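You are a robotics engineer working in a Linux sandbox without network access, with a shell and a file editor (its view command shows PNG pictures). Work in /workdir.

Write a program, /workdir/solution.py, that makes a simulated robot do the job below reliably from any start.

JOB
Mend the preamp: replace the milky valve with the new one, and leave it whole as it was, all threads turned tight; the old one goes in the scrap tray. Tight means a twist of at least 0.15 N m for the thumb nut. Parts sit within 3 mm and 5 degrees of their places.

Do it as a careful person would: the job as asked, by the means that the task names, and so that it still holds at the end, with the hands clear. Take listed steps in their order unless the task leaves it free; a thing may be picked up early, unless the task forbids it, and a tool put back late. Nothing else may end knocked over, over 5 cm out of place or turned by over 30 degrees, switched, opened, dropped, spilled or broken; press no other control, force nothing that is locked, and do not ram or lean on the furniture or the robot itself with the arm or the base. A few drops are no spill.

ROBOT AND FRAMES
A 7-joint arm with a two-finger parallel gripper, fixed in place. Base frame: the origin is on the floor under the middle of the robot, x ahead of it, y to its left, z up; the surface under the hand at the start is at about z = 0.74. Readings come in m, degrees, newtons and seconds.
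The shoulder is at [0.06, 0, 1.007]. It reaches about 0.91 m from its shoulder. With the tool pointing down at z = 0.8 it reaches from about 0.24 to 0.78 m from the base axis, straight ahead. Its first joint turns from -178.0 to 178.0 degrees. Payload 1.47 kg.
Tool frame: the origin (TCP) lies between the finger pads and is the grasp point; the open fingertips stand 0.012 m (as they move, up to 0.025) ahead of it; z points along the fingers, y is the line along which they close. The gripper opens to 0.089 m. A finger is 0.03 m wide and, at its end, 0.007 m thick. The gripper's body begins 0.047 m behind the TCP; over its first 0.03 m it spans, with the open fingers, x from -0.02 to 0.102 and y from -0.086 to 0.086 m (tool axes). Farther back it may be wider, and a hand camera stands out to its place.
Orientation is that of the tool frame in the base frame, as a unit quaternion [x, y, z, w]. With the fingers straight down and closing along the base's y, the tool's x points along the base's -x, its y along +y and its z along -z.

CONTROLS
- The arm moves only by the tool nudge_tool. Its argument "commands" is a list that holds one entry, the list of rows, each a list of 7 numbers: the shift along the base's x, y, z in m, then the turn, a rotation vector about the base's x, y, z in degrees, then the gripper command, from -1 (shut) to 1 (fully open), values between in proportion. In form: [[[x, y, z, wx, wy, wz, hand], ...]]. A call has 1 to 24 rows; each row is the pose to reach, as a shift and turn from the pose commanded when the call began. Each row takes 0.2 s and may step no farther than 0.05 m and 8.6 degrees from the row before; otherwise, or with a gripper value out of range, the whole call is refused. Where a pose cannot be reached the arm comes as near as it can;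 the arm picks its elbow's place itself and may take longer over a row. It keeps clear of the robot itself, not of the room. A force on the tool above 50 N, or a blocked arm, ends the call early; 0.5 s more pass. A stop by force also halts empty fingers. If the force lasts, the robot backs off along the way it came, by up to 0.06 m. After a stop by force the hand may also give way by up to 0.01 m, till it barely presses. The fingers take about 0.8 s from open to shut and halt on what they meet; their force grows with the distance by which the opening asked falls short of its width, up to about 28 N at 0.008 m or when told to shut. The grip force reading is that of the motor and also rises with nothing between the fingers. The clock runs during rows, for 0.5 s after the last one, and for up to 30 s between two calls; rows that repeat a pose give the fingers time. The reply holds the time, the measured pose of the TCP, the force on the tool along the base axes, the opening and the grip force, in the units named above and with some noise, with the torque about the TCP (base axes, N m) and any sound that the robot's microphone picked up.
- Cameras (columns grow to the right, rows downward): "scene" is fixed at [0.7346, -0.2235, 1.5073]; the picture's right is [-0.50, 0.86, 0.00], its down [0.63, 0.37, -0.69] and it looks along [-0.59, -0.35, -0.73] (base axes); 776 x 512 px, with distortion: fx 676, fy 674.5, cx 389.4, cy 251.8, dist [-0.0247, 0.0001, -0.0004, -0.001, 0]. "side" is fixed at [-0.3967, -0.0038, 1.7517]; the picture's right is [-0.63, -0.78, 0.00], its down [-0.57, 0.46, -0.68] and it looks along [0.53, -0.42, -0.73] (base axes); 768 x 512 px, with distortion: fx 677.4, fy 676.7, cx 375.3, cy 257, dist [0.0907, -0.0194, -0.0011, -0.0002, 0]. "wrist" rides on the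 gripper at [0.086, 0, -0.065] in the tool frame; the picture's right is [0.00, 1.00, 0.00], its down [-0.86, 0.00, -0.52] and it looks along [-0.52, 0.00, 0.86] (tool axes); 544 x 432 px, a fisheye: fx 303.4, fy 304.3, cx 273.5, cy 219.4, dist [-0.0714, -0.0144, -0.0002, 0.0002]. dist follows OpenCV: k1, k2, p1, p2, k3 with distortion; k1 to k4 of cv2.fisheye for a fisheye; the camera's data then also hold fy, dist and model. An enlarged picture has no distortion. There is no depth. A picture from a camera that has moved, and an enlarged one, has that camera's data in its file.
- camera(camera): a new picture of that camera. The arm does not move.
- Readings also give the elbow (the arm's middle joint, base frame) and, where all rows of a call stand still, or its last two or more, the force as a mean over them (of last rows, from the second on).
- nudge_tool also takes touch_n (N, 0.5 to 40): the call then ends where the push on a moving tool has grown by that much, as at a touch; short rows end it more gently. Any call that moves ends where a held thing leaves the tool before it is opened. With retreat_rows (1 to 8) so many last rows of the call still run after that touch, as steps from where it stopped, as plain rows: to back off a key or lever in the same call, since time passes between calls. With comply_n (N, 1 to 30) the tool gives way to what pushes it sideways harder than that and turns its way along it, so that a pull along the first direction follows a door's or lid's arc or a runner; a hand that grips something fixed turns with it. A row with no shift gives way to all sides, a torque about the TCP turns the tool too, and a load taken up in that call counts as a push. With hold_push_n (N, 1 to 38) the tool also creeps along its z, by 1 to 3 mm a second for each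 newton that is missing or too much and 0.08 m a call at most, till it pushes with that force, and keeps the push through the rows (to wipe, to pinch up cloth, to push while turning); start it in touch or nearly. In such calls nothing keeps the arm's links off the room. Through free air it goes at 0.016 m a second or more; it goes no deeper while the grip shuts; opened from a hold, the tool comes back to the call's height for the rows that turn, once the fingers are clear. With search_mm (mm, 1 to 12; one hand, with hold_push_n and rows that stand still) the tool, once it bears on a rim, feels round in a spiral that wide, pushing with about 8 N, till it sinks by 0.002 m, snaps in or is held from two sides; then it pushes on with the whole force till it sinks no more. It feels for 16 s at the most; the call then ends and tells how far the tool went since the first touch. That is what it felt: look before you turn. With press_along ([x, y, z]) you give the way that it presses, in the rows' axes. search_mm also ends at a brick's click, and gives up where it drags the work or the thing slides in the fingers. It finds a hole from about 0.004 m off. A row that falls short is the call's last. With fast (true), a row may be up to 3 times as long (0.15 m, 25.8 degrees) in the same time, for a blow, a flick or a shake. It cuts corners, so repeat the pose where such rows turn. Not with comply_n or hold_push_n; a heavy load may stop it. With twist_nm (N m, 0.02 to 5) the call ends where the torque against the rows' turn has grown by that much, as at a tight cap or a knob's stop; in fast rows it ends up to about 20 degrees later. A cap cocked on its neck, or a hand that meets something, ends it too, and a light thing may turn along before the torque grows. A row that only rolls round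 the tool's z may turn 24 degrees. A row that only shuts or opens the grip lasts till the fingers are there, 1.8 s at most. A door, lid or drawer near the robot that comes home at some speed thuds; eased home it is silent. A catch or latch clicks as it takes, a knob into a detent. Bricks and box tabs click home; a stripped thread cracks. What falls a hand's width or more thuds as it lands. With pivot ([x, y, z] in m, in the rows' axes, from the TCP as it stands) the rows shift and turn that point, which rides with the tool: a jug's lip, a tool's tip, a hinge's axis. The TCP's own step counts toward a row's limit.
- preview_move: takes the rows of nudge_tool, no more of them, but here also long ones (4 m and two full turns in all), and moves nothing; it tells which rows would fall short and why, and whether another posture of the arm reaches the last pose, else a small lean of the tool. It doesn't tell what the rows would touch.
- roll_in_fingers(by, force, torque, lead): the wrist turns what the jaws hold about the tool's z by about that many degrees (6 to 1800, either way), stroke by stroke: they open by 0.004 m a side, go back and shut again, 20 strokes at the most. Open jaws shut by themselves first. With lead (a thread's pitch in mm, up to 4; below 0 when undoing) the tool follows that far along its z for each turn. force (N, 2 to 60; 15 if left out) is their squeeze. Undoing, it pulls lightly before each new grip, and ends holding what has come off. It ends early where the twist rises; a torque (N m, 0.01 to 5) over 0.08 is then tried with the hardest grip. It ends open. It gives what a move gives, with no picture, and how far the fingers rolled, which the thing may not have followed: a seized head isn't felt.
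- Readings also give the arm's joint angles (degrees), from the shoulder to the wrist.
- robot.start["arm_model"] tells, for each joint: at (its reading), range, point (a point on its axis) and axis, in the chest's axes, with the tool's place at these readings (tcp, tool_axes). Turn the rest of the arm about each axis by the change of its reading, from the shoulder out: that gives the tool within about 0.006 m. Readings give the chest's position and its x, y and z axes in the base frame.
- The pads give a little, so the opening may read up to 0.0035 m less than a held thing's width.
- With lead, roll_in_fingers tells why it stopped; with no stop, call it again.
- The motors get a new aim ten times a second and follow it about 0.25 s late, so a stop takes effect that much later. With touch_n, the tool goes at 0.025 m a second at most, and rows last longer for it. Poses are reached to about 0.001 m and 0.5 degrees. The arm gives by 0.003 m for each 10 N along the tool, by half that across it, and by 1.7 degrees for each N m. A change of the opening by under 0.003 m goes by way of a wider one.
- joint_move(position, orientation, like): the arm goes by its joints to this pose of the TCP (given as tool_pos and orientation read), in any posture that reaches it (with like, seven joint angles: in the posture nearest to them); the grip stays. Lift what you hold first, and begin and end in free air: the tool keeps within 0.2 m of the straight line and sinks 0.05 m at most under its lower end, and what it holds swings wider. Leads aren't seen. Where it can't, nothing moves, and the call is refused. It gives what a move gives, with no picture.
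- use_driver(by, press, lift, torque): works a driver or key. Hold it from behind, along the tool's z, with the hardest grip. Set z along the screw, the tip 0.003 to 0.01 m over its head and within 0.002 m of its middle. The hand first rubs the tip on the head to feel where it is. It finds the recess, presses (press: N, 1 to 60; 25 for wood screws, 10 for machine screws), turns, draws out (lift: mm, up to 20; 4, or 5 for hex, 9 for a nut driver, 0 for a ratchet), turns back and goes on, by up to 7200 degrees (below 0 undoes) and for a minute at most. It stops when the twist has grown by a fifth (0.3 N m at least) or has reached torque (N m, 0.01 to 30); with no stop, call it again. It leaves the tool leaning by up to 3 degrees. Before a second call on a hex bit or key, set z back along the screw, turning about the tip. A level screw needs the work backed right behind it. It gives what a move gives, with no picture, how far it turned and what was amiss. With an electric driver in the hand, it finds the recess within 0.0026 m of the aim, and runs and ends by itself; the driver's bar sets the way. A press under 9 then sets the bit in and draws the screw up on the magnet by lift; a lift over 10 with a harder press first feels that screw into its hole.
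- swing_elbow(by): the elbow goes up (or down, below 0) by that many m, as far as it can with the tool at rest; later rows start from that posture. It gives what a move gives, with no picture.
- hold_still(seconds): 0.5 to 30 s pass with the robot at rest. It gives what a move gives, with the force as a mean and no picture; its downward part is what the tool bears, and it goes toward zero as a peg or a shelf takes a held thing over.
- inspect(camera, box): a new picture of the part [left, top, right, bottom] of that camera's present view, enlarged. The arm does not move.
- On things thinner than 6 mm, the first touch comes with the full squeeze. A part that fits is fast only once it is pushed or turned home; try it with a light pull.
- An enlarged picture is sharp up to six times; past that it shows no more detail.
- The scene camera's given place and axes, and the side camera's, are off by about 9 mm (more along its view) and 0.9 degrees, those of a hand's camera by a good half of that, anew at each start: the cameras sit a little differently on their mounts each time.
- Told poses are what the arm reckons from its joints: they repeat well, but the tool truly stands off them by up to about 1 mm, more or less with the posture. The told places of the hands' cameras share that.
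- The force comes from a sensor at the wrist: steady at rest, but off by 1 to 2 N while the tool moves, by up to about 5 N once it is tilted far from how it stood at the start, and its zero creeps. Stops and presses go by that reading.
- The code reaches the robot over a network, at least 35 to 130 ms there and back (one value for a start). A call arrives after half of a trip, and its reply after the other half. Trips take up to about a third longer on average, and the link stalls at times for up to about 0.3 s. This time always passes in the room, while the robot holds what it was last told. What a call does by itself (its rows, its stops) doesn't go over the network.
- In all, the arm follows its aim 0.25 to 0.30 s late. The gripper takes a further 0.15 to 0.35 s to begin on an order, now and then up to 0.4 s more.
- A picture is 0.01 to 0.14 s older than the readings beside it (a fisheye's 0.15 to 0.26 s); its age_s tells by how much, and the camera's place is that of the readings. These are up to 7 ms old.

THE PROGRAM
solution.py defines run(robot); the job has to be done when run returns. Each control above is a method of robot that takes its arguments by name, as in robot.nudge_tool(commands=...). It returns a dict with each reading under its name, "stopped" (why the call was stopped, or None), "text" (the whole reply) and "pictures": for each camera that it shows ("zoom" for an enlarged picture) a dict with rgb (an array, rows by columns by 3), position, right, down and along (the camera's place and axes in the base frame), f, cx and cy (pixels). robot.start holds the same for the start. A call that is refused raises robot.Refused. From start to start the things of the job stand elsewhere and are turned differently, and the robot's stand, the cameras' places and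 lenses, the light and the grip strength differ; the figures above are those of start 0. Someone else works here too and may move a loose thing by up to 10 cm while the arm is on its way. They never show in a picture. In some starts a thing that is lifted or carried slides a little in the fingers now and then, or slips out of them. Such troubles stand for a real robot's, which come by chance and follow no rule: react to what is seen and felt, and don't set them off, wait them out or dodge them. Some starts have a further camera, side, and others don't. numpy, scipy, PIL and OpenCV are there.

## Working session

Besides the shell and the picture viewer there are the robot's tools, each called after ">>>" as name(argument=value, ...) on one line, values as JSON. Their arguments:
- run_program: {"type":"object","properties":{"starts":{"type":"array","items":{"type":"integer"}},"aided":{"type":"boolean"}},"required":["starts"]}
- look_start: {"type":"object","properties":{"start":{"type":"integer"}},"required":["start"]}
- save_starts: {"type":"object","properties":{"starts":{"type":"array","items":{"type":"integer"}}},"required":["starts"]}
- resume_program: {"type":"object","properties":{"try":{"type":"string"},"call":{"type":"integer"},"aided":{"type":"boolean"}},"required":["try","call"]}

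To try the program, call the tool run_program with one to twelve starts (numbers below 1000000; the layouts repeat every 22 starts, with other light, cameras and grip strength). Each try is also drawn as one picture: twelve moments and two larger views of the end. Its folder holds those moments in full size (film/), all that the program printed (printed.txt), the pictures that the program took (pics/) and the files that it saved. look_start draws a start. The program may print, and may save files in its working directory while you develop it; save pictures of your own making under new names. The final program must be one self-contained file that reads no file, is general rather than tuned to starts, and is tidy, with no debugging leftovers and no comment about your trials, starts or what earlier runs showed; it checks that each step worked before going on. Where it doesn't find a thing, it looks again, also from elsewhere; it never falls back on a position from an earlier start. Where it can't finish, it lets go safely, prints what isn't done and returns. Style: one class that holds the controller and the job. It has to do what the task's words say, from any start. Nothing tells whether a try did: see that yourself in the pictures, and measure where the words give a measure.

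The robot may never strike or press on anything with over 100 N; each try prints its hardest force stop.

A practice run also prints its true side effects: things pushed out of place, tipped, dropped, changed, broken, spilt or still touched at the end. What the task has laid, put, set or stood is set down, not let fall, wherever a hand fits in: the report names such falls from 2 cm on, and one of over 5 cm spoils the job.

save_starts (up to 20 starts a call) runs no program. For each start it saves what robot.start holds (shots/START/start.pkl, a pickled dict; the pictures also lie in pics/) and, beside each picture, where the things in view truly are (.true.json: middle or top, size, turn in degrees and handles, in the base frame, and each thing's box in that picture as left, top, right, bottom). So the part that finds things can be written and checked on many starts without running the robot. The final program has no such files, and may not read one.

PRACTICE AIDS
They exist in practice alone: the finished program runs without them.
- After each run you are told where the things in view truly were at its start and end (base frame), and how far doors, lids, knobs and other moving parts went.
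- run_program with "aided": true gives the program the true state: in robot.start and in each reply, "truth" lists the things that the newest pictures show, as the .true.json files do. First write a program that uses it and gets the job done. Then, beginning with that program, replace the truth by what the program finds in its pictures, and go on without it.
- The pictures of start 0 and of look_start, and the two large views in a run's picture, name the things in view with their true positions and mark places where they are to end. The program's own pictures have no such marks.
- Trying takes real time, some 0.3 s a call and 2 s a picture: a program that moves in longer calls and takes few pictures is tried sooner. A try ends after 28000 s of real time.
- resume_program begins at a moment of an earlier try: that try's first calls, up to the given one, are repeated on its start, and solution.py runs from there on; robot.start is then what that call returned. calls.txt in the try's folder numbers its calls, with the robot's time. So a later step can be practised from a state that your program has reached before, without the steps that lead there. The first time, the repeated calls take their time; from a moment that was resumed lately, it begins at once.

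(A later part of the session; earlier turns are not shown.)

```bash
cd /workdir; cat src/a_head.py
```

```text
"""Mend the preamp: swap the milky valve for the new one and close everything up again.

Lengths are in m and angles in degrees. A pose is a pair (position, rotation matrix).
The preamp's frame lies on the floor under the middle of its guard: x runs along the
guard, y from the preamp's front to its back.
"""
import functools
import itertools

import cv2
import numpy as np
from scipy import ndimage, optimize
from scipy.spatial.transform import Rotation

# The robot.
SHOULDER = np.array([0.06, 0.0, 1.007])
FULL_OPENING = 0.089
FINGERTIP, PAD = 0.0247, 0.0127     # ahead of the TCP, with the fingers nearly shut
# A finger's sections: where each begins and ends, back from the tip, and how thick it is there.
FINGER = (((0, 0.016), (0.008, 0.008)), ((0.016, 0.04), (0.015, 0.016)), ((0.04, 0.082), (0.018, 0.054)))
WRIST_REACH = 0.638         # from the shoulder to the wrist joint
ROLL_LIMIT = 163.0          # of the last joint
GIVE = 0.0002               # of the hand to the side, for each N
CRUISE = 1.16               # a height of the TCP that clears everything on the bench
FINGERS_DOWN = np.diag([-1.0, 1.0, -1.0])
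UP = np.array([0.0, 0.0, 1.0])

# The parts.
NUTS = ('left nut', 'right nut')
BENCH = 0.74
CHASSIS_TOP = BENCH + 0.046
SOCKET_TOP = BENCH + 0.059
GUARD_TOP = BENCH + 0.144
STUD_TOP = BENCH + 0.154
STUD_X, SOCKET_X = 0.068, 0.026
TRANSFORMER = (-0.045, 0.059)
GUARD_HALF, GUARD_HEIGHT = (0.08, 0.026), 0.049
NUT_RADIUS, NUT_HEIGHT, THREAD_PITCH = 0.0121, 0.016, 0.0008
HEAD_HEIGHT, COLLAR_RADIUS = 0.011, 0.0055
TIPPED = 37                 # the lean of a nut that rests on its collar and its rim
VALVE_RADIUS, VALVE_LENGTH = 0.0146, 0.085
BASE_RADIUS, BASE_SPAN = 0.0156, (0.013, 0.032)     # the valve's base, from the spigot's tip
STRIPE_RADIUS, STRIPE_SPAN = 0.0159, (0.017, 0.028)
LYING = 91.5                # the lean of a valve that lies on its side
PROPPED = (25, 48, 70, 112, 135, 155)       # leans at which a fallen valve is looked for
TRAY_HALF, TRAY_HEIGHT, TRAY_FLOOR = (0.0425, 0.0625), 0.028, 0.004
TIGHT, WELL_TIGHT = 0.15, 0.24      # N m: what is asked, and what is aimed for

# The work.
NUT_GRIP, VALVE_GRIP = 0.0115, 0.069    # the TCP over a nut's top, and over a valve's tip
STROKE = 324.0              # of the wrist on a thread
LEAD = THREAD_PITCH * STROKE / 360
MOST_SETBACKS = 14
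HOVER = 0.06                # from where a part is looked at before it is gripped
# Where the hand camera surveys the bench from, in the preamp's frame: x, y, heading and pitch.
SURVEY = ((-0.3, -0.08, 0, 0), (-0.05, -0.08, 0, 0), (0.2, -0.08, 0, 0),
          (0.3, 0.12, 270, 20), (0.05, 0.15, 270, 20), (-0.2, 0.15, 270, 20),
          (-0.1, -0.08, 180, 0), (0.2, -0.1, 180, 0), (0.42, -0.1, 180, 0))

# The map of the bench: its cell size and its extent in the preamp's frame.
CELL = 0.004
MAP_LOW, MAP_HIGH = np.array([-0.48, -0.36]), np.array([0.48, 0.36])
LEVELS = BENCH + 0.006 + 0.008 * np.arange(36)

# Channel weights that make an outline a rising edge, going from the part outward.
DARK = np.array([1.0, 1.0, 1.0]) / 3
BRASS = np.array([-0.5, -0.5, 1.0])
MILKY = np.array([0.4, 0.4, -1.1])
TEAL = np.array([1.0, -0.5, -0.5])
RED = np.array([-0.4, 1.0, 0.0])


def require(condition, setback):
    """A setback ends the present attempt at a step."""
    if not condition:
        raise RuntimeError(setback)


def turn(axis, angle):
    """Rotation matrix about 'x', 'y' or 'z'."""
    c, s = np.cos(np.radians(angle)), np.sin(np.radians(angle))
    rows = {'x': [[1, 0, 0], [0, c, -s], [0, s, c]],
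            'y': [[c, 0, s], [0, 1, 0], [-s, 0, c]],
            'z': [[c, -s, 0], [s, c, 0], [0, 0, 1]]}
    return np.array(rows[axis])


def wrap(angle):
    return (angle + 180) % 360 - 180


def bearing(vector):
    return np.degrees(np.arctan2(vector[1], vector[0]))


def unit(vector):
    return vector / (np.linalg.norm(vector, axis=-1, keepdims=True) + 1e-12)


def ramp(value, zero, one):
    return np.clip((value - zero) / (one - zero), 0, 1)


def tool_down(heading, pitch=0.0):
    """The fingers down and the hand camera looking along heading; a pitch raises the camera."""
    return turn('z', heading) @ turn('y', pitch) @ FINGERS_DOWN


def heading_of(rotation):
    return bearing(rotation[:, 1]) - 90


def compose(outer, inner):
    return outer[0] + outer[1] @ inner[0], outer[1] @ inner[1]


def invert(pose):
    return -pose[1].T @ pose[0], pose[1].T


def raised(pose, height):
    return pose[0] + height * UP, pose[1]


def turned(pose, angle):
    """A pose turned about its own z."""
    return pose[0], pose[1] @ turn('z', angle)


def leaning(rotation, angle):
    """The rotation after the smallest turn that leaves its z so far from upright."""
    axis = unit(np.cross(rotation[:, 2], UP))
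    return Rotation.from_rotvec(axis * (lean(rotation) - angle), degrees=True).as_matrix() @ rotation


def lean(rotation):
    """How far the z of a rotation is from upright."""
    return np.degrees(np.arccos(np.clip(rotation[2, 2], -1, 1)))


def tilt_of(tool):
    """How far the fingers of a tool pose are from pointing straight down."""
    return lean(tool[1] @ FINGERS_DOWN)


def arm_posture(positions, rotations):
    """With the elbow up: the wrist's distance from the shoulder, and the angles of the last three joints."""
    along = rotations[..., 2]
    flange = positions - 0.247 * along - SHOULDER
    offset = unit(flange * [1, 1, 0])
    for _ in range(5):
        wrist = flange - 0.076 * offset
        distance, outward = np.linalg.norm(wrist, axis=-1), unit(wrist * [1, 1, 0])
        slope = np.arcsin(wrist[..., 2] / distance) - 0.2225 - np.arccos(
            np.clip((distance ** 2 + 0.351 ** 2 - 0.298 ** 2) / (2 * 0.351 * distance), -1, 1))
        forearm = np.cos(slope)[..., None] * outward + np.sin(slope)[..., None] * UP
        cosine = (forearm * along).sum(-1)
        offset = unit(forearm - cosine[..., None] * along)
    swivel = np.arccos(np.clip((unit(np.cross(forearm, along)) * np.cross(UP, outward)).sum(-1), -1, 1))
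    roll = np.arctan2(-(offset * rotations[..., 1]).sum(-1), (offset * rotations[..., 0]).sum(-1))
    return distance, *np.degrees([swivel, np.arccos(np.clip(cosine, -1, 1)), roll])


def roll_for(tool):
    return arm_posture(*tool)[3]


def reachable(positions, rotations):
    """Whether the arm takes these poses with its wrist well away from its limits."""
    distance, swivel, bend, roll = arm_posture(positions, rotations)
    return (distance < WRIST_REACH) & (distance > 0.125) & (swivel < 70) & (bend > 14) & (np.abs(roll) < ROLL_LIMIT)


def within_reach(pose):
    """The pose, drawn toward the shoulder as far as the arm's length asks for."""
    position, rotation = pose
    inward = unit((SHOULDER - position) * [1, 1, 0])
    for _ in range(4):
        position = position + inward * max(0.0, arm_posture(position, rotation)[0] - WRIST_REACH)
    return position, rotation


def straight_way(start, goal, pace):
    """The poses after start on the straight way to a goal, so far apart."""
    shift, spin = goal[0] - start[0], Rotation.from_matrix(goal[1] @ start[1].T).as_rotvec()
    count = int(max(np.linalg.norm(shift) / pace, np.degrees(np.linalg.norm(spin)) / 7.6)) + 1
    return [within_reach((start[0] + share * shift, Rotation.from_rotvec(share * spin).as_matrix() @ start[1]))
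            for share in np.arange(1, count + 1) / count]


def box_points(low, high, spacing):
    """Points on the faces of a box."""
    ticks = [np.linspace(a, b, max(2, int(np.ceil((b - a) / spacing)) + 1)) for a, b in zip(low, high)]
    points = np.array(list(itertools.product(*ticks)))
    return points[(np.isclose(points, low) | np.isclose(points, high)).any(1)]


def finger_sections(opening):
    """Points on each section of the two fingers, in the tool frame."""
    tip = FINGERTIP - 0.0127 * ramp(opening, 0.04, FULL_OPENING) ** 2
    sections = []
    for (ends, thickness), side in itertools.product(FINGER, (-1, 1)):
        x, y, back = box_points((-0.015, 0, ends[0]), (0.015, thickness[1], ends[1]), 0.01).T
        y = y * np.interp(back, ends, thickness) / thickness[1]
        sections.append(np.stack([x, side * (opening / 2 + y), tip - back], 1))
    return sections


@functools.lru_cache(maxsize=8)
def hand_points(opening):
    """Points on the fingers, the hand, its camera and the wrist, in the tool frame."""
    return np.vstack([*finger_sections(opening),
                      box_points((-0.022, -0.07, -0.077), (0.022, 0.07, -0.047), 0.016),
                      box_points((-0.04, -0.06, -0.1), (0.04, 0.06, -0.077), 0.024),
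                      box_points((0.04, -0.022, -0.12), (0.104, 0.022, -0.047), 0.016),
                      box_points((-0.06, -0.06, -0.29), (0.06, 0.06, -0.1), 0.032)])


def project(view, points, mount=None):
    """Pixels of base-frame points; mount is a further shift and turn of the camera."""
    local = (np.asarray(points) - view['position']) @ view['axes']
    if mount is not None:
        local = (local - mount[:3]) @ Rotation.from_rotvec(mount[3:]).as_matrix()
    x, y, z = local[..., 0], local[..., 1], local[..., 2]
    k = view.get('dist', np.zeros(4))
    if view.get('model') == 'fisheye':
        radius = np.hypot(x, y) + 1e-12
        angle = np.arctan2(radius, z)
        scale = np.where(angle < 1.2, angle * np.polyval([*k[3::-1], 1], angle ** 2), 9) / radius
    else:
        z = np.maximum(z, 1e-6)
        scale = np.polyval([k[1], k[0], 1], np.minimum((x * x + y * y) / (z * z), 1)) / z
    return np.stack([view['cx'] + view['f'] * x * scale,
                     view['cy'] + view.get('fy', view['f']) * y * scale], -1)


def sample(image, pixels):
    """Image values at an array of pixels; NaN outside the image."""
    grid = np.clip(pixels.reshape(-1, pixels.shape[-2], 2), -9, 9999).astype(np.float32)
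    values = cv2.remap(image, grid, None, cv2.INTER_LINEAR, borderValue=(np.nan,) * 4)
    return values.reshape(pixels.shape[:-1] + image.shape[2:])


def colour_maps(rgb, bench=None):
    """Soft maps of the materials in a picture, judged against the colour of the bench.

    Returns the maps and the bench's two log colour ratios, which are found unless given.
    """
    logs = np.log(cv2.GaussianBlur(rgb.astype(np.float32), (0, 0), 0.9) + 4)
    red, blue, light = logs[..., 0] - logs[..., 1], logs[..., 2] - logs[..., 1], logs.mean(2)
    bright = light >= np.percentile(light, 50)
    if bench is None:
        woody = bright & (red > 0.05) & (red < -0.85 * blue) & (blue < -0.2) & (blue > -0.9)
        bench = np.median([red[woody], blue[woody]], 1) if woody.any() else np.array([0.2, -0.4])
    red, blue = red - float(bench[0]), blue - float(bench[1])
    tint = ramp(np.abs(red + 0.4 * blue), 0.085, 0.05) * ramp(blue, 0.15, 0.08) * ramp(blue, -0.32, -0.22)
    lit = bright & (tint > 0.5)
    light = light - float(np.median(light[lit] if lit.any() else light[bright]))
    teal = ramp(red, -0.19, -0.25) * ramp(light, -2.2, -1.7) * ramp(blue, 0.55, 0.45)
    glare = ramp(light, 0.05, 0.2) * ramp(blue, 0.2, 0.1) * ramp(red, 0.0, -0.06) * (1 - tint)
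    wood = tint * ramp(light, -1.0, -0.7)
    dimmed = cv2.morphologyEx(light, cv2.MORPH_BLACKHAT, cv2.getStructuringElement(cv2.MORPH_ELLIPSE, (21, 21)))
    maps = {'wood': wood,
            'even wood': wood * ramp(dimmed, 0.2, 0.1),
            'brass': np.maximum(ramp(blue, -0.25, -0.45) * ramp(red, 0.45, 0.3), glare),
            'red': ramp(red, 0.35, 0.55),
            'teal': teal,
            'dark': ramp(light, -0.6, -1.1) * ramp(red, 0.3, 0.15) * ramp(blue, -0.35, -0.2) * (1 - teal),
            'white': ramp(blue, 0.12, 0.2) * ramp(light, -0.75, -0.4) * ramp(np.abs(red + 0.12), 0.12, 0.08),
            'light': light}
    return maps, bench


def told_pose(picture):
    return np.array(picture['position']), np.stack([picture['right'], picture['down'], picture['along']], 1)


def make_view(picture, mount, bench, screens=()):
    """A picture with its camera's true pose and its material maps; clouds of points screen parts of it."""
    view = dict(picture, told=told_pose(picture))
    view['position'], view['axes'] = compose(view['told'], mount)
    maps, view['bench'] = colour_maps(picture['rgb'], bench)
    gains = np.exp([view['bench'][0], 0, view['bench'][1]]).astype(np.float32)
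    maps['balanced'] = cv2.GaussianBlur(picture['rgb'].astype(np.float32), (0, 0), 0.7) / gains
    hidden = np.zeros(picture['rgb'].shape[:2], np.uint8)
    if picture.get('model') == 'fisheye':
        hidden = 1 - cv2.circle(hidden, (int(picture['cx']), int(picture['cy'])), int(0.88 * picture['f']), 1, -1)
    for cloud in screens:
        cv2.fillConvexPoly(hidden, cv2.convexHull(project(view, cloud).astype(np.int32)), 1)
    for name, image in maps.items():
        image[hidden > 0] = np.nan
        view[name] = image
    return view


def plane(centre, yaw, low, high, cell, z):
    """A level grid of base-frame points; columns run along the turned x, rows along y."""
    x, y = np.meshgrid(np.arange(low[0], high[0] + 1e-9, cell), np.arange(low[1], high[1] + 1e-9, cell))
    return np.dstack([x, y, 0 * x]) @ turn('z', yaw).T + [centre[0], centre[1], z]


def seen(views, material, points):
    """For each view, how much the points look like a material; NaN where they are not in sight."""
    return np.stack([sample(view[material], project(view, points)) for view in views])


def agreed(values, share):
    """The value that lies a share of the way up among the views that see a point."""
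    count = np.isfinite(values).sum(0)
    rank = (share * np.maximum(count - 1, 0) + 0.5).astype(int)
    return np.nan_to_num(np.take_along_axis(np.sort(values, 0), rank[None], 0)[0])


def patch(cell, yaw, half, centre=(0, 0), rounding=0.0, rim=0.0):
    """An averaging kernel over a turned, rounded rectangle, or over a rim of that width round it."""
    reach = int(np.hypot(abs(centre[0]) + half[0], abs(centre[1]) + half[1]) / cell + rim / cell) + 2
    local = plane((0, 0), -yaw, [-reach * cell] * 2, [reach * cell] * 2, cell, 0)[..., :2]
    beyond = np.abs(local - centre) - half + rounding
    distance = np.linalg.norm(np.maximum(beyond, 0), axis=2) + np.minimum(beyond.max(2), 0) - rounding
    kernel = ramp(distance, rim + cell / 2, rim - cell / 2)
    if rim:
        kernel = kernel - ramp(distance, cell / 2, -cell / 2)
    return (kernel / kernel.sum()).astype(np.float32)


def average(image, kernel):
    return cv2.filter2D(image.astype(np.float32), -1, kernel, borderType=cv2.BORDER_CONSTANT)


def peaks(score, count, apart):
    """The rows and columns of the highest peaks of a score map, some cells apart."""
    score = score.astype(np.float32)
    found = []
    for _ in range(count):
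        row, column = np.unravel_index(np.argmax(score), score.shape)
        found.append((row, column))
        cv2.circle(score, (int(column), int(row)), int(apart), -9.0, -1)
    return found


def arc(centre, radius, weights, count=16, span=(0, 360)):
    """Outline points of a level circle, a row each: point, tangent, outward way, channel weights."""
    angles = np.radians(span[0] + (span[1] - span[0]) * (np.arange(count) + 0.5) / count)
    outward = np.stack([np.cos(angles), np.sin(angles), 0 * angles], 1)
    return np.hstack([centre + radius * outward, np.cross(UP, outward), outward, np.tile(weights, (count, 1))])


def rectangle(centre, half, weights, counts):
    """Outline points of a level rectangle, with so many on each side along x and along y."""
    rows = []
    for along, side in itertools.product((0, 1), (-1, 1)):
        tangent, outward = np.eye(3)[along], side * np.eye(3)[1 - along]
        for share in (np.arange(counts[along]) + 0.5) / counts[along] * 1.8 - 0.9:
            point = centre + share * half[along] * tangent + half[1 - along] * outward
            rows.append([*point, *tangent, *outward, *weights])
    return np.array(rows)


def aside(eye, radius):
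    """How far round an upright cylinder a camera at eye sees to either side."""
    return np.degrees(np.arccos(min(1.0, radius / (np.hypot(*eye[:2]) + 1e-9))))


def flanks(eye, radius, heights, weights):
    """Outline points at some heights on the two sides of an upright cylinder, for a camera at eye."""
    ways = [turn('z', bearing(eye) + side * aside(eye, radius))[:, 0] for side in (-1, 1)]
    return np.array([[*(radius * way + height * UP), *UP, *way, *weights] for way in ways for height in heights])


def placed(outline, position, rotation):
    """An outline moved from its part's frame into the base frame."""
    vectors = outline[:, :9].reshape(-1, 3) @ rotation.T
    return np.hstack([vectors.reshape(-1, 9) + [*position, *[0] * 6], outline[:, 9:]])


def nut_outline(eye, bore, weights):
    """A nut's outline for a camera at eye, with its bore if asked. Its origin is the middle of its top face."""
    def rim(radius, height, facing, half=70):
        middle = bearing(-eye * steep * facing)
        points = arc(height * UP, radius, weights, 16, (middle - half, middle + half))
        points[:, 8] = facing
        return points

    steep = unit(eye + HEAD_HEIGHT / 2 * UP)[2]
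    top, bottom = rim(NUT_RADIUS, 0, 1), rim(NUT_RADIUS, -HEAD_HEIGHT, -1)
    parts = [top if steep > 0 else bottom]
    if abs(steep) < 0.68:
        parts = [top, bottom[:4], bottom[-4:], flanks(eye, NUT_RADIUS, np.linspace(-0.002, -0.009, 5), weights)]
    if abs(steep) < 0.45:
        parts.append(rim(COLLAR_RADIUS, -NUT_HEIGHT, -1, 45))
    elif bore:
        parts.append(arc((steep < 0) * -NUT_HEIGHT * UP, 0.0026, DARK, 24))
    return np.vstack(parts)


def guard_outline(slots):
    """The guard's top plate, whose middle is its origin: its rim and, if asked, its slots."""
    return np.vstack([rectangle(np.zeros(3), np.subtract(GUARD_HALF, 0.0002), DARK, (16, 6))]
                     + slots * [rectangle(np.array([x, 0, 0]), (0.0019, 0.0169), DARK, (1, 2))
                                for x in np.linspace(-0.045, 0.045, 10)])


def chassis_outline(eye, shut):
    """Those upper edges of the chassis that stand out against the bench, in the preamp's frame."""
    outline = rectangle(np.array([0, 0.02375, CHASSIS_TOP - 0.003]), (0.094, 0.05905), TEAL, (24, 16))
    outline = outline[((eye - outline[:, :3]) * outline[:, 6:9]).sum(1) < -0.004]
    guard = (-0.083, -0.029, GUARD_TOP - GUARD_HEIGHT), (0.083, 0.029, GUARD_TOP + NUT_HEIGHT)
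    valves = (-0.042, -0.016, CHASSIS_TOP), (0.042, 0.016, CHASSIS_TOP + VALVE_LENGTH - 0.004)
    for low, high in (guard if shut else valves,
                      ((-0.077, 0.04, CHASSIS_TOP), (-0.013, 0.078, CHASSIS_TOP + 0.049)),
                      ((0.035, 0.047, CHASSIS_TOP), (0.065, 0.078, CHASSIS_TOP + 0.043))):
        crossings = (np.array([low, high]) - eye)[:, None] / (outline[:, :3] - eye)
        outline = outline[crossings.min(0).max(1) > crossings.max(0).min(1)]
    return outline


def tray_outline(eye):
    """The tray against the bench: its foot on the near sides, its wider rim on the others."""
    foot = rectangle(np.zeros(3), np.subtract(TRAY_HALF, 0.0025), RED, (10, 14))
    rim = rectangle(TRAY_HEIGHT * UP, np.subtract(TRAY_HALF, 0.0007), RED, (10, 14))
    return np.where(((eye - foot[:, :3]) * foot[:, 6:9]).sum(1, keepdims=True) > 0.02, foot, rim)


def socket_outline(eye, holes):
    """A socket's top face, which is its origin: its far rim and, if asked, its eight pin holes."""
    away = bearing(-eye)
    pins = [arc(turn('z', angle) @ [0.00873, 0, 0], 0.0014, DARK, 6) for angle in np.arange(22.5, 360, 45)]
    return np.vstack([arc(np.zeros(3), 0.018, -DARK, 24, (away - 80, away + 80))] + holes * pins)


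def valve_outline(eye, glass):
    """A valve's outline for a camera at eye, with its glass if that has channel weights.

    Its origin is the spigot's tip, and its z points to the dome.
    """
    above = eye[2] > BASE_SPAN[0]
    middle, half = (bearing(eye), min(aside(eye, BASE_RADIUS) - 5, 65)) if above else (bearing(-eye), 65)
    rim = arc(BASE_SPAN[0] * UP, BASE_RADIUS - 0.0003, DARK, 20, (middle - half, middle + half))
    rim[:, 6:9] = (0.2 if above else -0.2) * rim[:, 6:9] - UP
    parts = [rim, flanks(eye, STRIPE_RADIUS, np.linspace(0.015, 0.03, 8), DARK)]
    if glass is not None:
        centre = (VALVE_LENGTH - VALVE_RADIUS) * UP
        sight = unit(eye - centre)
        across = unit(np.cross(UP, sight))
        frame = np.stack([np.cross(sight, across), -across, sight], 1)
        parts += [placed(arc(np.zeros(3), VALVE_RADIUS, glass, 20, (-80, 80)), centre, frame),
                  flanks(eye, VALVE_RADIUS, np.linspace(0.04 if glass is DARK else 0.057, 0.07, 6), glass)]
    return np.vstack(parts)


def find_edges(view, outline, reach, mount):
    """Looks across each outline point for its edge: pixels, normals in m a pixel, and weights."""
    points = outline[:, :3]
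    pixels, ahead, outside = (project(view, points + 1e-4 * step, mount)
                              for step in (0, outline[:, 3:6], outline[:, 6:9]))
    normals = unit((ahead - pixels)[:, ::-1] * [1, -1])
    normals *= np.sign((normals * (outside - pixels)).sum(1))[:, None]
    scale = view['f'] / np.linalg.norm(points - view['position'], axis=1)
    half = int(np.ceil(max(2.0, reach * np.median(scale)) * 2))
    steps = 0.5 * np.arange(-half - 1, half + 2)
    colours = sample(view['balanced'], pixels[:, None] + steps[:, None] * normals[:, None])
    profile = (colours * outline[:, None, 9:]).sum(2)
    slope, steps = np.nan_to_num(profile[:, 2:] - profile[:, :-2]), steps[1:-1]
    rows = np.arange(len(points))
    best = np.argmax(slope * np.exp(-0.5 * (steps / steps[-1]) ** 2), 1)
    inside = (best > 0) & (best < len(steps) - 1)
    for _ in range(3):
        best = np.clip(best, 1, len(steps) - 2)
        before, here, after = (slope[rows, best + k] for k in (-1, 0, 1))
        offset = steps[best] + 0.25 * np.clip((before - after) / np.minimum(before - 2 * here + after, -1e-6), -2, 2)
        best = best + np.argmax([before, here, after], 0) - 1
    weights = inside * ramp(here, 0.8, 3.0)
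    weights[np.isnan(profile[:, half + 1])] = np.nan
    return pixels + offset[:, None] * normals, normals / scale[:, None], weights


def fit_outline(views, outline, pose, spread, reaches, calibrate=False):
    """Fits a part's outline to the edges in some views.

    spread gives the expected errors of the pose: shifts along and turns about the part's axes.
    Returns the pose, the share of the outline that lies on edges and, if asked, the camera's mount.
    """
    scales = np.array([*spread[:3], *np.radians(spread[3:])] + calibrate * ([0.01] * 3 + [0.015] * 3))

    def unpack(state):
        change = state * scales
        rotation = pose[1] @ Rotation.from_rotvec(change[3:6]).as_matrix()
        return pose[0] + pose[1] @ change[:3], rotation, change[6:] if calibrate else None

    def misses(state):
        position, rotation, mount = unpack(state)
        return np.concatenate([
            ((project(view, shape[:, :3] @ rotation.T + position, mount) - pixels) * normals).sum(1)
            for view, shape, pixels, normals, _ in matches])

    state = np.zeros(len(scales))
    for reach in reaches:
        position, rotation, mount = unpack(state)
        shapes = [(view, outline((view['position'] - position) @ rotation)) for view in views]
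        matches = [(view, shape, *find_edges(view, placed(shape, position, rotation), reach, mount))
                   for view, shape in shapes if len(shape)]
        if not matches:
            return pose, 0.0, mount
        weights = np.concatenate([match[4] for match in matches])
        noise = max(reach / 4, 0.0002)
        for _ in range(3):
            miss = misses(state)
            slopes = np.stack([(misses(state + step) - miss) / 1e-3 for step in 1e-3 * np.eye(len(state))], 1)
            trust = np.nan_to_num(weights) / (noise ** 2 + miss ** 2) / 4
            state = state - np.linalg.solve(slopes.T @ (slopes * trust[:, None]) + np.eye(len(state)),
                                            slopes.T @ (trust * miss) + state)
    in_sight = np.isfinite(weights)
    on_edge = np.nan_to_num(weights) * (np.abs(misses(state)) < 0.7 * reaches[-1])
    position, rotation, mount = unpack(state)
    return (position, rotation), on_edge.sum() / max(in_sight.sum(), len(weights) / 3), mount
```

```bash
cd /workdir; cat src/a2_map.py
```

```text
def cylinder_points(radius, low, high, spacing, centre=(0, 0)):
    """Points on an upright cylinder and its two ends."""
    points = box_points((-radius, -radius, low), (radius, radius, high), spacing)
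    points[:, :2] *= (np.abs(points[:, :2]).max(1) / (np.hypot(*points[:, :2].T) + 1e-9))[:, None]
    return points + [*centre, 0]


@functools.lru_cache(maxsize=None)
def part_points(name, spacing):
    """Points on a part, in its own frame."""
    if name in NUTS:
        return np.vstack([cylinder_points(NUT_RADIUS, -HEAD_HEIGHT, 0, spacing),
                          cylinder_points(COLLAR_RADIUS, -NUT_HEIGHT, -HEAD_HEIGHT, spacing)])
    if name == 'guard':
        return box_points((*np.negative(GUARD_HALF), -GUARD_HEIGHT), (*GUARD_HALF, 0), spacing)
    if name == 'tray':
        points = box_points((*np.negative(TRAY_HALF), 0), (*TRAY_HALF, TRAY_HEIGHT), spacing)
        return points[(np.abs(points[:, :2]) > np.subtract(TRAY_HALF, 0.004)).any(1)]
    if name == 'preamp':
        return np.vstack([box_points((-0.094, -0.035, BENCH), (0.094, 0.083, CHASSIS_TOP), spacing),
                          box_points((0.054, -0.053, BENCH), (0.074, -0.035, BENCH + 0.034), spacing),
                          box_points((-0.074, 0.043, CHASSIS_TOP), (-0.016, 0.075, BENCH + 0.092), spacing),
                          cylinder_points(0.0125, CHASSIS_TOP, BENCH + 0.086, spacing, (0.05, 0.0625)),
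                          *[cylinder_points(radius, CHASSIS_TOP, top, spacing, (side * x, 0)) for side in (-1, 1)
                            for radius, top, x in ((0.004, STUD_TOP, STUD_X), (0.018, SOCKET_TOP, SOCKET_X))]])
    return np.vstack([cylinder_points(0.01, 0, BASE_SPAN[0], spacing),
                      cylinder_points(BASE_RADIUS, BASE_SPAN[0], VALVE_LENGTH - 0.008, spacing),
                      cylinder_points(0.009, VALVE_LENGTH - 0.008, VALVE_LENGTH, spacing)])


def moved(pose, points):
    return np.asarray(points) @ pose[1].T + pose[0]


def apart(name, pose, other):
    """How far two poses put any point of a part from each other."""
    points = part_points(name, 0.02)
    return np.linalg.norm(moved(pose, points) - moved(other, points), axis=1).max()


def scan(views, frame):
    """What the views agree on at each cell and level of the map that lies in a frame."""
    layers = []
    for z in LEVELS:
        points = plane(frame[0], bearing(frame[1][:, 0]), MAP_LOW, MAP_HIGH, CELL, z)
        pixels = [project(view, points) for view in views]
        values = {material: np.stack([sample(view[material], place) for view, place in zip(views, pixels)])
                  for material in ('wood', 'even wood', 'dark', 'white', 'brass', 'red', 'teal')}
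        layer = {material: agreed(value, 0.25) for material, value in values.items()}
        layer['views'] = np.isfinite(values['wood']).sum(0)
        layer['solid'] = (values['wood'] > 0.7).sum(0) <= layer['views'] // 6
        layer['dim'] = (values['even wood'] > 0.7).sum(0) <= layer['views'] // 6
        layer['clear'] = (values['wood'] + values['red'] + values['teal'] > 0.7).sum(0) > layer['views'] // 6
        layer['wood'] = agreed(values['wood'], 0.5)
        layers.append(layer)
    return {key: np.array([layer[key] for layer in layers]) for key in layers[0]}


def relief(volume, known):
    """The height of what stands on each cell, leaving out the known cells and what lies before the bench.

    A thing counts as far up as it is unbroken; round a thin dark neck, a wider head counts too.
    Chrome mirrors the bench and is only dimmer: it counts where it is tall and stands alone.
    """
    def unbroken(filled):
        return np.cumprod(ndimage.binary_dilation(filled, np.ones((1, 3, 3)), mask=np.roll(filled, 1, 0)), 0) > 0

    def top(filled):
        return np.where(filled, LEVELS[:, None, None] + 0.004, BENCH).max(0)

    wanted = ~known & ((np.cumsum(~volume['solid'][0], 0) > 0) | volume['solid'][0].all(0))
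    solid = volume['solid'] & wanted
    standing = unbroken(solid)
    feet = ndimage.label(standing[1])[0]
    areas = np.bincount(feet.ravel())[feet] * CELL ** 2
    dark = solid & (volume['dark'] > 0.6) & (volume['views'] >= 2)
    necks = dark[6:9].all(0) & (areas < 0.006) & (feet > 0)
    heads = dark & ndimage.binary_dilation(necks, ndimage.iterate_structure(np.ones((3, 3)), 11))
    heights, chrome = top(standing | heads), top(unbroken(volume['dim'] & wanted))
    alone = (ndimage.maximum_filter(heights, 9) < BENCH + 0.04) & ~ndimage.maximum_filter(known, 5)
    return np.where(ndimage.binary_opening(alone & (chrome > BENCH + 0.04), np.ones((3, 3))), chrome, heights)


def template(name, lying=False):
    """How a part shows in a scan: groups of (material, points inside it), and points just outside."""
    def ring(radius, *heights):
        return np.array([turn('z', angle) @ [radius, 0, z] for z in heights for angle in range(0, 360, 60)])

    if name in NUTS:
        return [('brass', ring(0.007, -0.004, -0.01))], np.vstack([ring(0.022, -0.008), ring(0.005, 0.024)])
    if name in ('guard', 'tray'):
        material, half, z = ('dark', GUARD_HALF, -0.004) if name == 'guard' else ('red', TRAY_HALF, 0.014)
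        inner, outer = (rectangle(z * UP, np.add(half, gap), DARK, (6, 4))[:, :3] for gap in (-0.007, 0.009))
        return [(material, inner)], outer
    glass = 'dark' if name == 'new valve' else 'white'
    groups = [(glass, ring(0.003, 0.056 if glass == 'dark' else 0.066)), (glass, ring(0.005, 0.074))]
    if lying or glass == 'dark':
        groups.insert(0, ('dark', ring(0.007, 0.022)))
    return groups, np.vstack([ring(0.026, 0.022, 0.05, 0.074), ring(0.004, -0.012, 0.102)])


def resting_rotations(name, step):
    """The ways in which a part can rest on a level surface, at yaws so far apart."""
    yaws = [turn('z', yaw) for yaw in range(0, 360, step)]
    if name in ('guard', 'tray'):
        return yaws[:len(yaws) // 2]
    fallen = [yaw @ turn('y', angle) for angle in ((TIPPED, 90) if name in NUTS else (LYING,)) for yaw in yaws]
    return [np.eye(3)] + fallen + [turn('y', 180)] * (name in NUTS)


def candidates(volume, name, support, count):
    """The best matches of a part that rests at some height: (score, pose in the map's frame)."""
    def mean(material, points):
        points = points[points[:, 2] > support]
        levels = np.abs(points[:, 2:] - LEVELS).argmin(1)
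        shifts = -np.round(points[:, 1::-1] / CELL).astype(int)
        return np.mean([np.roll(volume[material][level], shift, (0, 1)) for level, shift in zip(levels, shifts)], 0)

    def match(pose):
        groups, outside = template(name, lean(pose[1]) > 10)
        inside = np.prod([mean(material, moved(pose, points)) for material, points in groups], 0) ** (1 / len(groups))
        outside = moved(pose, outside)
        return inside * (1 - mean(groups[-1][0], outside)) ** 2 * (0.4 + 0.6 * mean('clear', outside))

    rotations = [np.eye(3)] if name in NUTS else resting_rotations(name, 10)
    propped = [turn('z', yaw) @ turn('y', angle) for yaw in range(0, 360, 15) for angle in PROPPED if 'valve' in name]
    poses = [resting_pose(name, rotation, support * UP) for rotation in rotations + propped]
    scores = np.array([match(pose) for pose in poses])
    scores[len(rotations):] *= 0.75
    found = []
    for row, column in peaks(scores.max(0), count, 0.02 / CELL):
        position, rotation = poses[scores[:, row, column].argmax()]
        position = position + [*(MAP_LOW + CELL * np.array([column, row])), 0]
        found.append((scores[:, row, column].max(), (position, rotation)))
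    return found


def cells(frame, points):
    """The rows and columns of the map in a frame at which base-frame points lie."""
    local = np.clip(moved(invert(frame), points)[..., :2], MAP_LOW, MAP_HIGH)
    index = np.round((local - MAP_LOW) / CELL).astype(int)
    return index[..., 1], index[..., 0]


def match_preamp(views, centre, reach, shut=True):
    """The best match of the preamp near a point: by its teal chassis, and its guard and nuts or its transformer."""
    cell = 0.006

    def layer(material, z):
        return agreed(seen(views, material, plane(centre, 0, [-reach] * 2, [reach] * 2, cell, z)), 0.5)

    height, half, middle = (GUARD_TOP, (0.05, 0.022), (0, 0)) if shut else (BENCH + 0.085, (0.025, 0.012), TRANSFORMER)
    teal, dark, brass = layer('teal', CHASSIS_TOP), layer('dark', height), layer('brass', GUARD_TOP + NUT_HEIGHT)
    best = 0.0, None
    for yaw in range(0, 360, 6):
        nuts = [average(brass, patch(cell, yaw, (0.016, 0.016), (side * STUD_X, 0), 0.016)) for side in (-1, 1)]
        chassis = average(teal, patch(cell, yaw, (0.095, 0.06), (0, 0.024)))
        score = (shut * np.minimum(*nuts) + 0.02) * (chassis + 0.02)
        score *= average(dark, patch(cell, yaw, half, middle)) + 0.02
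        row, column = peaks(score, 1, 1)[0]
        if score[row, column] > best[0]:
            position = np.array([*(centre[:2] + cell * np.array([column, row]) - reach), 0])
            best = score[row, column], (position, turn('z', yaw))
    return best


def brass_middle(view, point):
    """The pixel in the middle of the brass that shows near a point; None unless all of that is in sight."""
    for reach in (0.03, 0.022, 0.022):
        points = plane(point, 0, [-reach] * 2, [reach] * 2, 0.002, point[2])
        brass = seen([view], 'brass', points)[0] * (np.linalg.norm(points - point, axis=2) < reach)
        if np.nansum(brass) < 40:
            return None
        point = np.nansum(points * brass[..., None], (0, 1)) / np.nansum(brass)
    return project(view, point) if np.isnan(brass).mean() < 0.15 else None


def fit_nuts(views, preamp):
    """The preamp's pose and the change of the camera's mount that put both nuts where the views show them."""
    def unpack(state):
        return compose(preamp, (0.01 * state[:3] * [1, 1, 0], turn('z', 3 * state[2]))), 0.012 * state[3:]

    def misses(state):
        pose, mount = unpack(state)
        return np.concatenate([state] + [(project(view, moved(pose, head), mount) - pixel) / 2
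                                         for view, head, pixel in sightings if pixel is not None])

    heads = [[side * STUD_X, 0, GUARD_TOP + NUT_HEIGHT - HEAD_HEIGHT / 2] for side in (-1, 1)]
    sightings = [(view, head, brass_middle(view, moved(preamp, head))) for view in views for head in heads]
    return unpack(optimize.least_squares(misses, np.zeros(9), loss='soft_l1').x)


def part_outline(name, eye, details):
    """A part's outline in its own frame; without details, only edges that have no close neighbours."""
    if 'nut' in name:
        return nut_outline(eye, details, -DARK if name == 'glaring nut' else BRASS)
    if name == 'guard':
        return guard_outline(details)
    if name == 'tray':
        return tray_outline(eye)
    if name == 'socket':
        return socket_outline(eye, details)
    return valve_outline(eye, {'new valve': DARK, 'old valve': MILKY, 'held valve': None}[name])


def fit_part(views, name, pose, frame, spread, reaches):
    """Fits a part that may have shifted along and turned about the axes of a frame: its pose and quality."""
    inner, fits = compose(invert(frame), pose), []
    for shape in [name] + ['glaring nut'] * (name in NUTS):
        fitted = frame
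        for details, stage in ((False, reaches[:-2]), (True, reaches[-2:])):
            fitted, quality, _ = fit_outline(
                views, lambda eye: placed(part_outline(shape, moved(invert(inner), eye), details), *inner),
                fitted, spread, stage)
        fits.append((compose(fitted, inner), quality))
        if quality > 0.8:
            break
    return max(fits, key=lambda fit: fit[1])


def valve_likeness(views, name, tips, axes):
    """How well the shades in some views match the base, middle, dome and surroundings of each of many valves."""
    sums = []
    for view in views:
        sight = unit((tips + VALVE_LENGTH / 2 * axes).mean(0) - view['position'])
        across = unit(np.cross(sight, view['axes'][:, 1]))
        rays = unit(sight + plane((0, 0), 0, [-0.5] * 2, [0.5] * 2, 0.02, 0) @ [across, np.cross(sight, across), sight])
        shades = np.array([seen([view], key, view['position'] + rays)[0] for key in ('wood', 'dark', 'white', 'light')])
        rays, (wood, dark, white, light) = rays[np.isfinite(shades[0])], shades[:, np.isfinite(shades[0])]
        black = dark * (1 + ramp(light, -0.9, -1.5)) / 2
        wanted, neck = (black, (1 - black) * (1 - 0.7 * wood), white, 1 - white), 0.057
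        if name == 'new valve':
            wanted, neck = (black, 1.5 * dark - black, black, 1 - 0.7 * dark), 0.071
        # Each ray's nearest approach to each axis, and from that where it enters a cylinder round the axis.
        height = ((view['position'] - tips) * axes).sum(1, keepdims=True)
        radial, slope = view['position'] - tips - height * axes, axes @ rays.T
        way = -radial @ rays.T / (1.000001 - slope ** 2)
        miss, height = (radial ** 2).sum(1, keepdims=True) + way * (radial @ rays.T), height + slope * way
        hits = []
        for radius, middle, half in ((0.021, 0.0465, 0.0425), (0.015, 0.046, 0.034)):
            depth = slope * np.sqrt(np.maximum(radius ** 2 - miss, 0) / (1.000001 - slope ** 2))
            hits.append((miss < radius ** 2) & (np.abs(height - middle) < half + np.abs(depth)))
        section = np.where(hits[1], np.searchsorted([BASE_SPAN[1], neck], height - depth), 4 - hits[0])
        sums.append([((section == index) @ shade, (section == index).sum(1)) for index, shade in enumerate(wanted)])
    total, count = np.sum(sums, 0).transpose(1, 0, 2)
    return np.prod(total / (count + 10), 0)


def search_valve(views, name, point, chance):
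    """The pose of a valve that rests near a point of a level surface, by a random search on its shades."""
    def ranked(states):
        yaws, leans = np.radians(states[:, 2:].T)
        axes = np.stack([np.sin(leans) * np.cos(yaws), np.sin(leans) * np.sin(yaws), np.cos(leans)], 1)
        lowest = (part_points(name, 0.01) @ axes.T).min(0)
        tips = point + np.column_stack([states[:, :2] - VALVE_LENGTH / 2 * axes[:, :2], -lowest])
        return states[np.argsort(-valve_likeness(views, name, tips, axes) * (10 + np.isin(states[:, 3], (0, LYING))))]

    states = np.column_stack([chance.normal(0, 0.012, (3000, 2)), chance.uniform(0, 360, 3000),
                              chance.choice([0, LYING, LYING, LYING, *PROPPED], 3000)])
    for scale in (1, 1, 0.7, 0.5, 0.3, 0.2):
        best = ranked(states)[:40]
        spread = scale * np.array([[0.005, 0.005, 12, 10 * (angle not in (0, LYING))] for angle in best[:, 3]])
        states = np.vstack([best, *chance.normal(best, spread, (9, 40, 4))])
    x, y, yaw, angle = ranked(states)[0]
    return resting_pose(name, turn('z', yaw) @ turn('y', angle), point + [x, y, 0])


def end_for_end(pose):
    """A lying valve turned half round about the middle of its body."""
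    return pose[0] + 0.096 * pose[1][:, 2] * [1, 1, 0], turn('z', 180) @ pose[1]


def round_valve(view, image, pose, radius, span, angles):
    """An image's values round a valve, at some angles from its x: the median over a span of heights."""
    points = [[turn('z', angle) @ [radius, 0, z] for angle in angles] for z in np.linspace(*span, 8)]
    return np.median(sample(image, project(view, moved(pose, points))), 0)


def with_stripe(views, pose):
    """A valve's pose turned so that its x points to the white stripe; None if that isn't in sight."""
    angles, ridges = np.arange(360), []
    for view in views:
        light = round_valve(view, view['light'], pose, STRIPE_RADIUS, STRIPE_SPAN, angles)
        ridge = (np.mean([np.roll(light, step) for step in range(-5, 6)], 0)
                 - np.maximum(np.roll(light, 14), np.roll(light, -14)))
        facing = bearing(moved(invert(pose), view['position']))
        ridges.append(np.nan_to_num(ridge) * (np.abs(wrap(angles - facing)) < 66))
    ridge = np.max(ridges, 0)
    return turned(pose, ridge.argmax()) if ridge.max() > 0.25 else None


def stripe_angle(view, pose):
    """The angle from a valve's x to its stripe, seen aslant, by the stripe's nearer edge; None if not seen."""
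    facing = bearing(moved(invert(pose), view['position']))
    angles = facing - np.sign(facing) * np.arange(20, 80, 0.25)
    light = np.nan_to_num(round_valve(view, view['balanced'].mean(2), pose, 0.0167, STRIPE_SPAN, angles))
    floor, peak = np.median(light[:40]), light[:200].max()
    if peak < 1.5 * floor + 5:
        return None
    return angles[np.argmax(light > (floor + peak) / 2)] - np.sign(facing) * 6.8


def stripe_error(view, seat):
    """The angle from the socket's red mark to the stripe of the valve in it, seen from the front; None if not seen."""
    angles, offsets = np.arange(-50, 50.1, 0.5), []
    for weights, radius, span in ((DARK, STRIPE_RADIUS, STRIPE_SPAN), ((1, -1, 0), 0.0183, (0.003, 0.011))):
        profile = np.nan_to_num(round_valve(view, view['balanced'] @ np.float32(weights), seat, radius, span, angles))
        ridge = ndimage.white_tophat(profile, 45, mode='nearest')
        if ridge.max() < 8:
            return None
        near = np.abs(angles - angles[ndimage.uniform_filter1d(ridge, 21).argmax()]) < 12
        offsets.append(radius * np.average(angles[near], weights=ramp(ridge[near] / ridge[near].max(), 0.4, 0.7)))
    return (offsets[0] - offsets[1]) / STRIPE_RADIUS


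def lying_grasp(pose, along, half, pitch, side=0):
    """A grasp over a lying part, so far along it; the hand leans toward its top unless half is 180."""
    rotation = Rotation.from_rotvec(side * pose[1][:, 2], degrees=True).as_matrix()
    rotation = rotation @ tool_down(bearing(pose[1][:, 2]) + half, pitch)
    corner = rotation @ [-0.015 * np.sign(pitch), 0, FINGERTIP]
    return moved(pose, along * UP) - 0.012 * UP - corner, rotation


def nut_grasps(pose):
    """Grasps across a nut's head, near the middle of the pads or their corners; of a lying nut, also by its ends."""
    head, axis = moved(pose, -HEAD_HEIGHT / 2 * UP), bearing(pose[1][:, 2])
    headings = (axis, axis + 180) if 10 < lean(pose[1]) < 170 else range(0, 360, 10)
    ways = [(0, head, heading) for heading in headings]
    if 60 < lean(pose[1]) < 120:
        ways += [(3, middle_of(NUTS[0], pose), axis + side) for side in (-90, 90)]
    depth = NUT_GRIP + HEAD_HEIGHT / 2
    for (cost, middle, heading), pitch in itertools.product(ways, (0, -20, 20, TIPPED, 50, 60)):
        rotation = tool_down(heading, pitch)
        for x, z in itertools.product((0, -0.007, 0.007, -0.012), (depth, depth + 0.0025, depth + 0.0047)):
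            yield cost + abs(x) / 0.01 + (z - depth) / 0.005, (middle - rotation @ [x, 0, z], rotation)


def grasps(name, pose):
    """The tool poses in which a resting part can be gripped, each after a cost for a poorer hold."""
    if name in NUTS:
        return list(nut_grasps(pose))
    if name == 'guard':
        return [(abs(x) / 0.03 + z / 0.01, compose(pose, (np.array([x, 0, z]), tool_down(half))))
                for x in (0, -0.02, 0.02, -0.04, 0.04) for z in (0.004, 0.012) for half in (0, 180)]
    if lean(pose[1]) < 10:
        return [(0, (moved(pose, VALVE_GRIP * UP), tool_down(bearing(pose[1][:, 0]) + heading, pitch)))
                for heading in range(0, 360, 4) for pitch in (0, -10, 10, -20, 20, -30, 30)]
    return [(abs(along - 0.05) / 0.04 + abs(side) / 30, lying_grasp(pose, along, half, pitch, side))
            for along in (0.052, 0.044, 0.06, 0.036, 0.068, 0.028, 0.02) for half in (0, 180)
            for pitch in range(-20, 61, 10) for side in (0, -15, 15)]


def least_lean(name, in_hand):
    """The least lean at which a held part can be set down so that it settles, with the hand off the bench."""
    leans, spare = ((0, 10, 20, 90, 100, 110, 180), -0.002) if name in NUTS else ((0, LYING), 0.01)
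    rotation, hand = FINGERS_DOWN @ in_hand[1], moved(invert(in_hand), hand_points(width_of(name) + 0.02))
    for angle in leans:
        upward = leaning(rotation, angle)[2]
        height = (hand @ upward).min() - (part_points(name, 0.004) @ upward).min()
        if name == 'guard' or abs(lean(rotation) - angle) < 61 and height > spare:
            return angle
    return leans[-1]


def suits_righting(name, grasp, pose):
    """The merit of a grasp of a fallen part: the nearer to upright it can then be set down, the better."""
    in_hand = compose(invert(grasp), pose)
    angle = lean(pose[1]) > 10 and least_lean(name, in_hand)
    if angle > lean(pose[1]) - 10:
        return 0
    return (lean(pose[1]) - angle) / 20 - abs(lean(FINGERS_DOWN @ in_hand[1]) - angle) ** 2 / 3000


def on_tray_floor(tray, rotation):
    """A valve of that rotation in the tray's frame, placed so that it lies in the middle once it has swung flat."""
    depth = (part_points('old valve', 0.004) @ rotation.T)[:, 2].min()
    return compose(tray, ((TRAY_FLOOR - depth) * UP - unit(rotation[:, 2] * [1, 1, 0]) * VALVE_LENGTH / 2, rotation))


def middle_of(name, pose=(0 * UP, np.eye(3))):
    """The middle of a part that is in some pose."""
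    heights = part_points(name, 0.02)[:, 2]
    return moved(pose, (heights.min() + heights.max()) / 2 * UP)


def resting_pose(name, rotation, point):
    """The pose in which a part of that rotation rests with its middle over a point of a level surface."""
    lowest = (part_points(name, 0.004) @ rotation[2]).min()
    return point - [*(rotation @ middle_of(name))[:2], lowest], rotation


def width_of(name, in_hand=np.eye(3)):
    """A part's width between the fingers, at some rotation in the hand."""
    if name in NUTS:
        return NUT_HEIGHT if abs(in_hand[1, 2]) > 0.7 else 2 * NUT_RADIUS
    return 2 * (GUARD_HALF[1] if name == 'guard' else VALVE_RADIUS)
```

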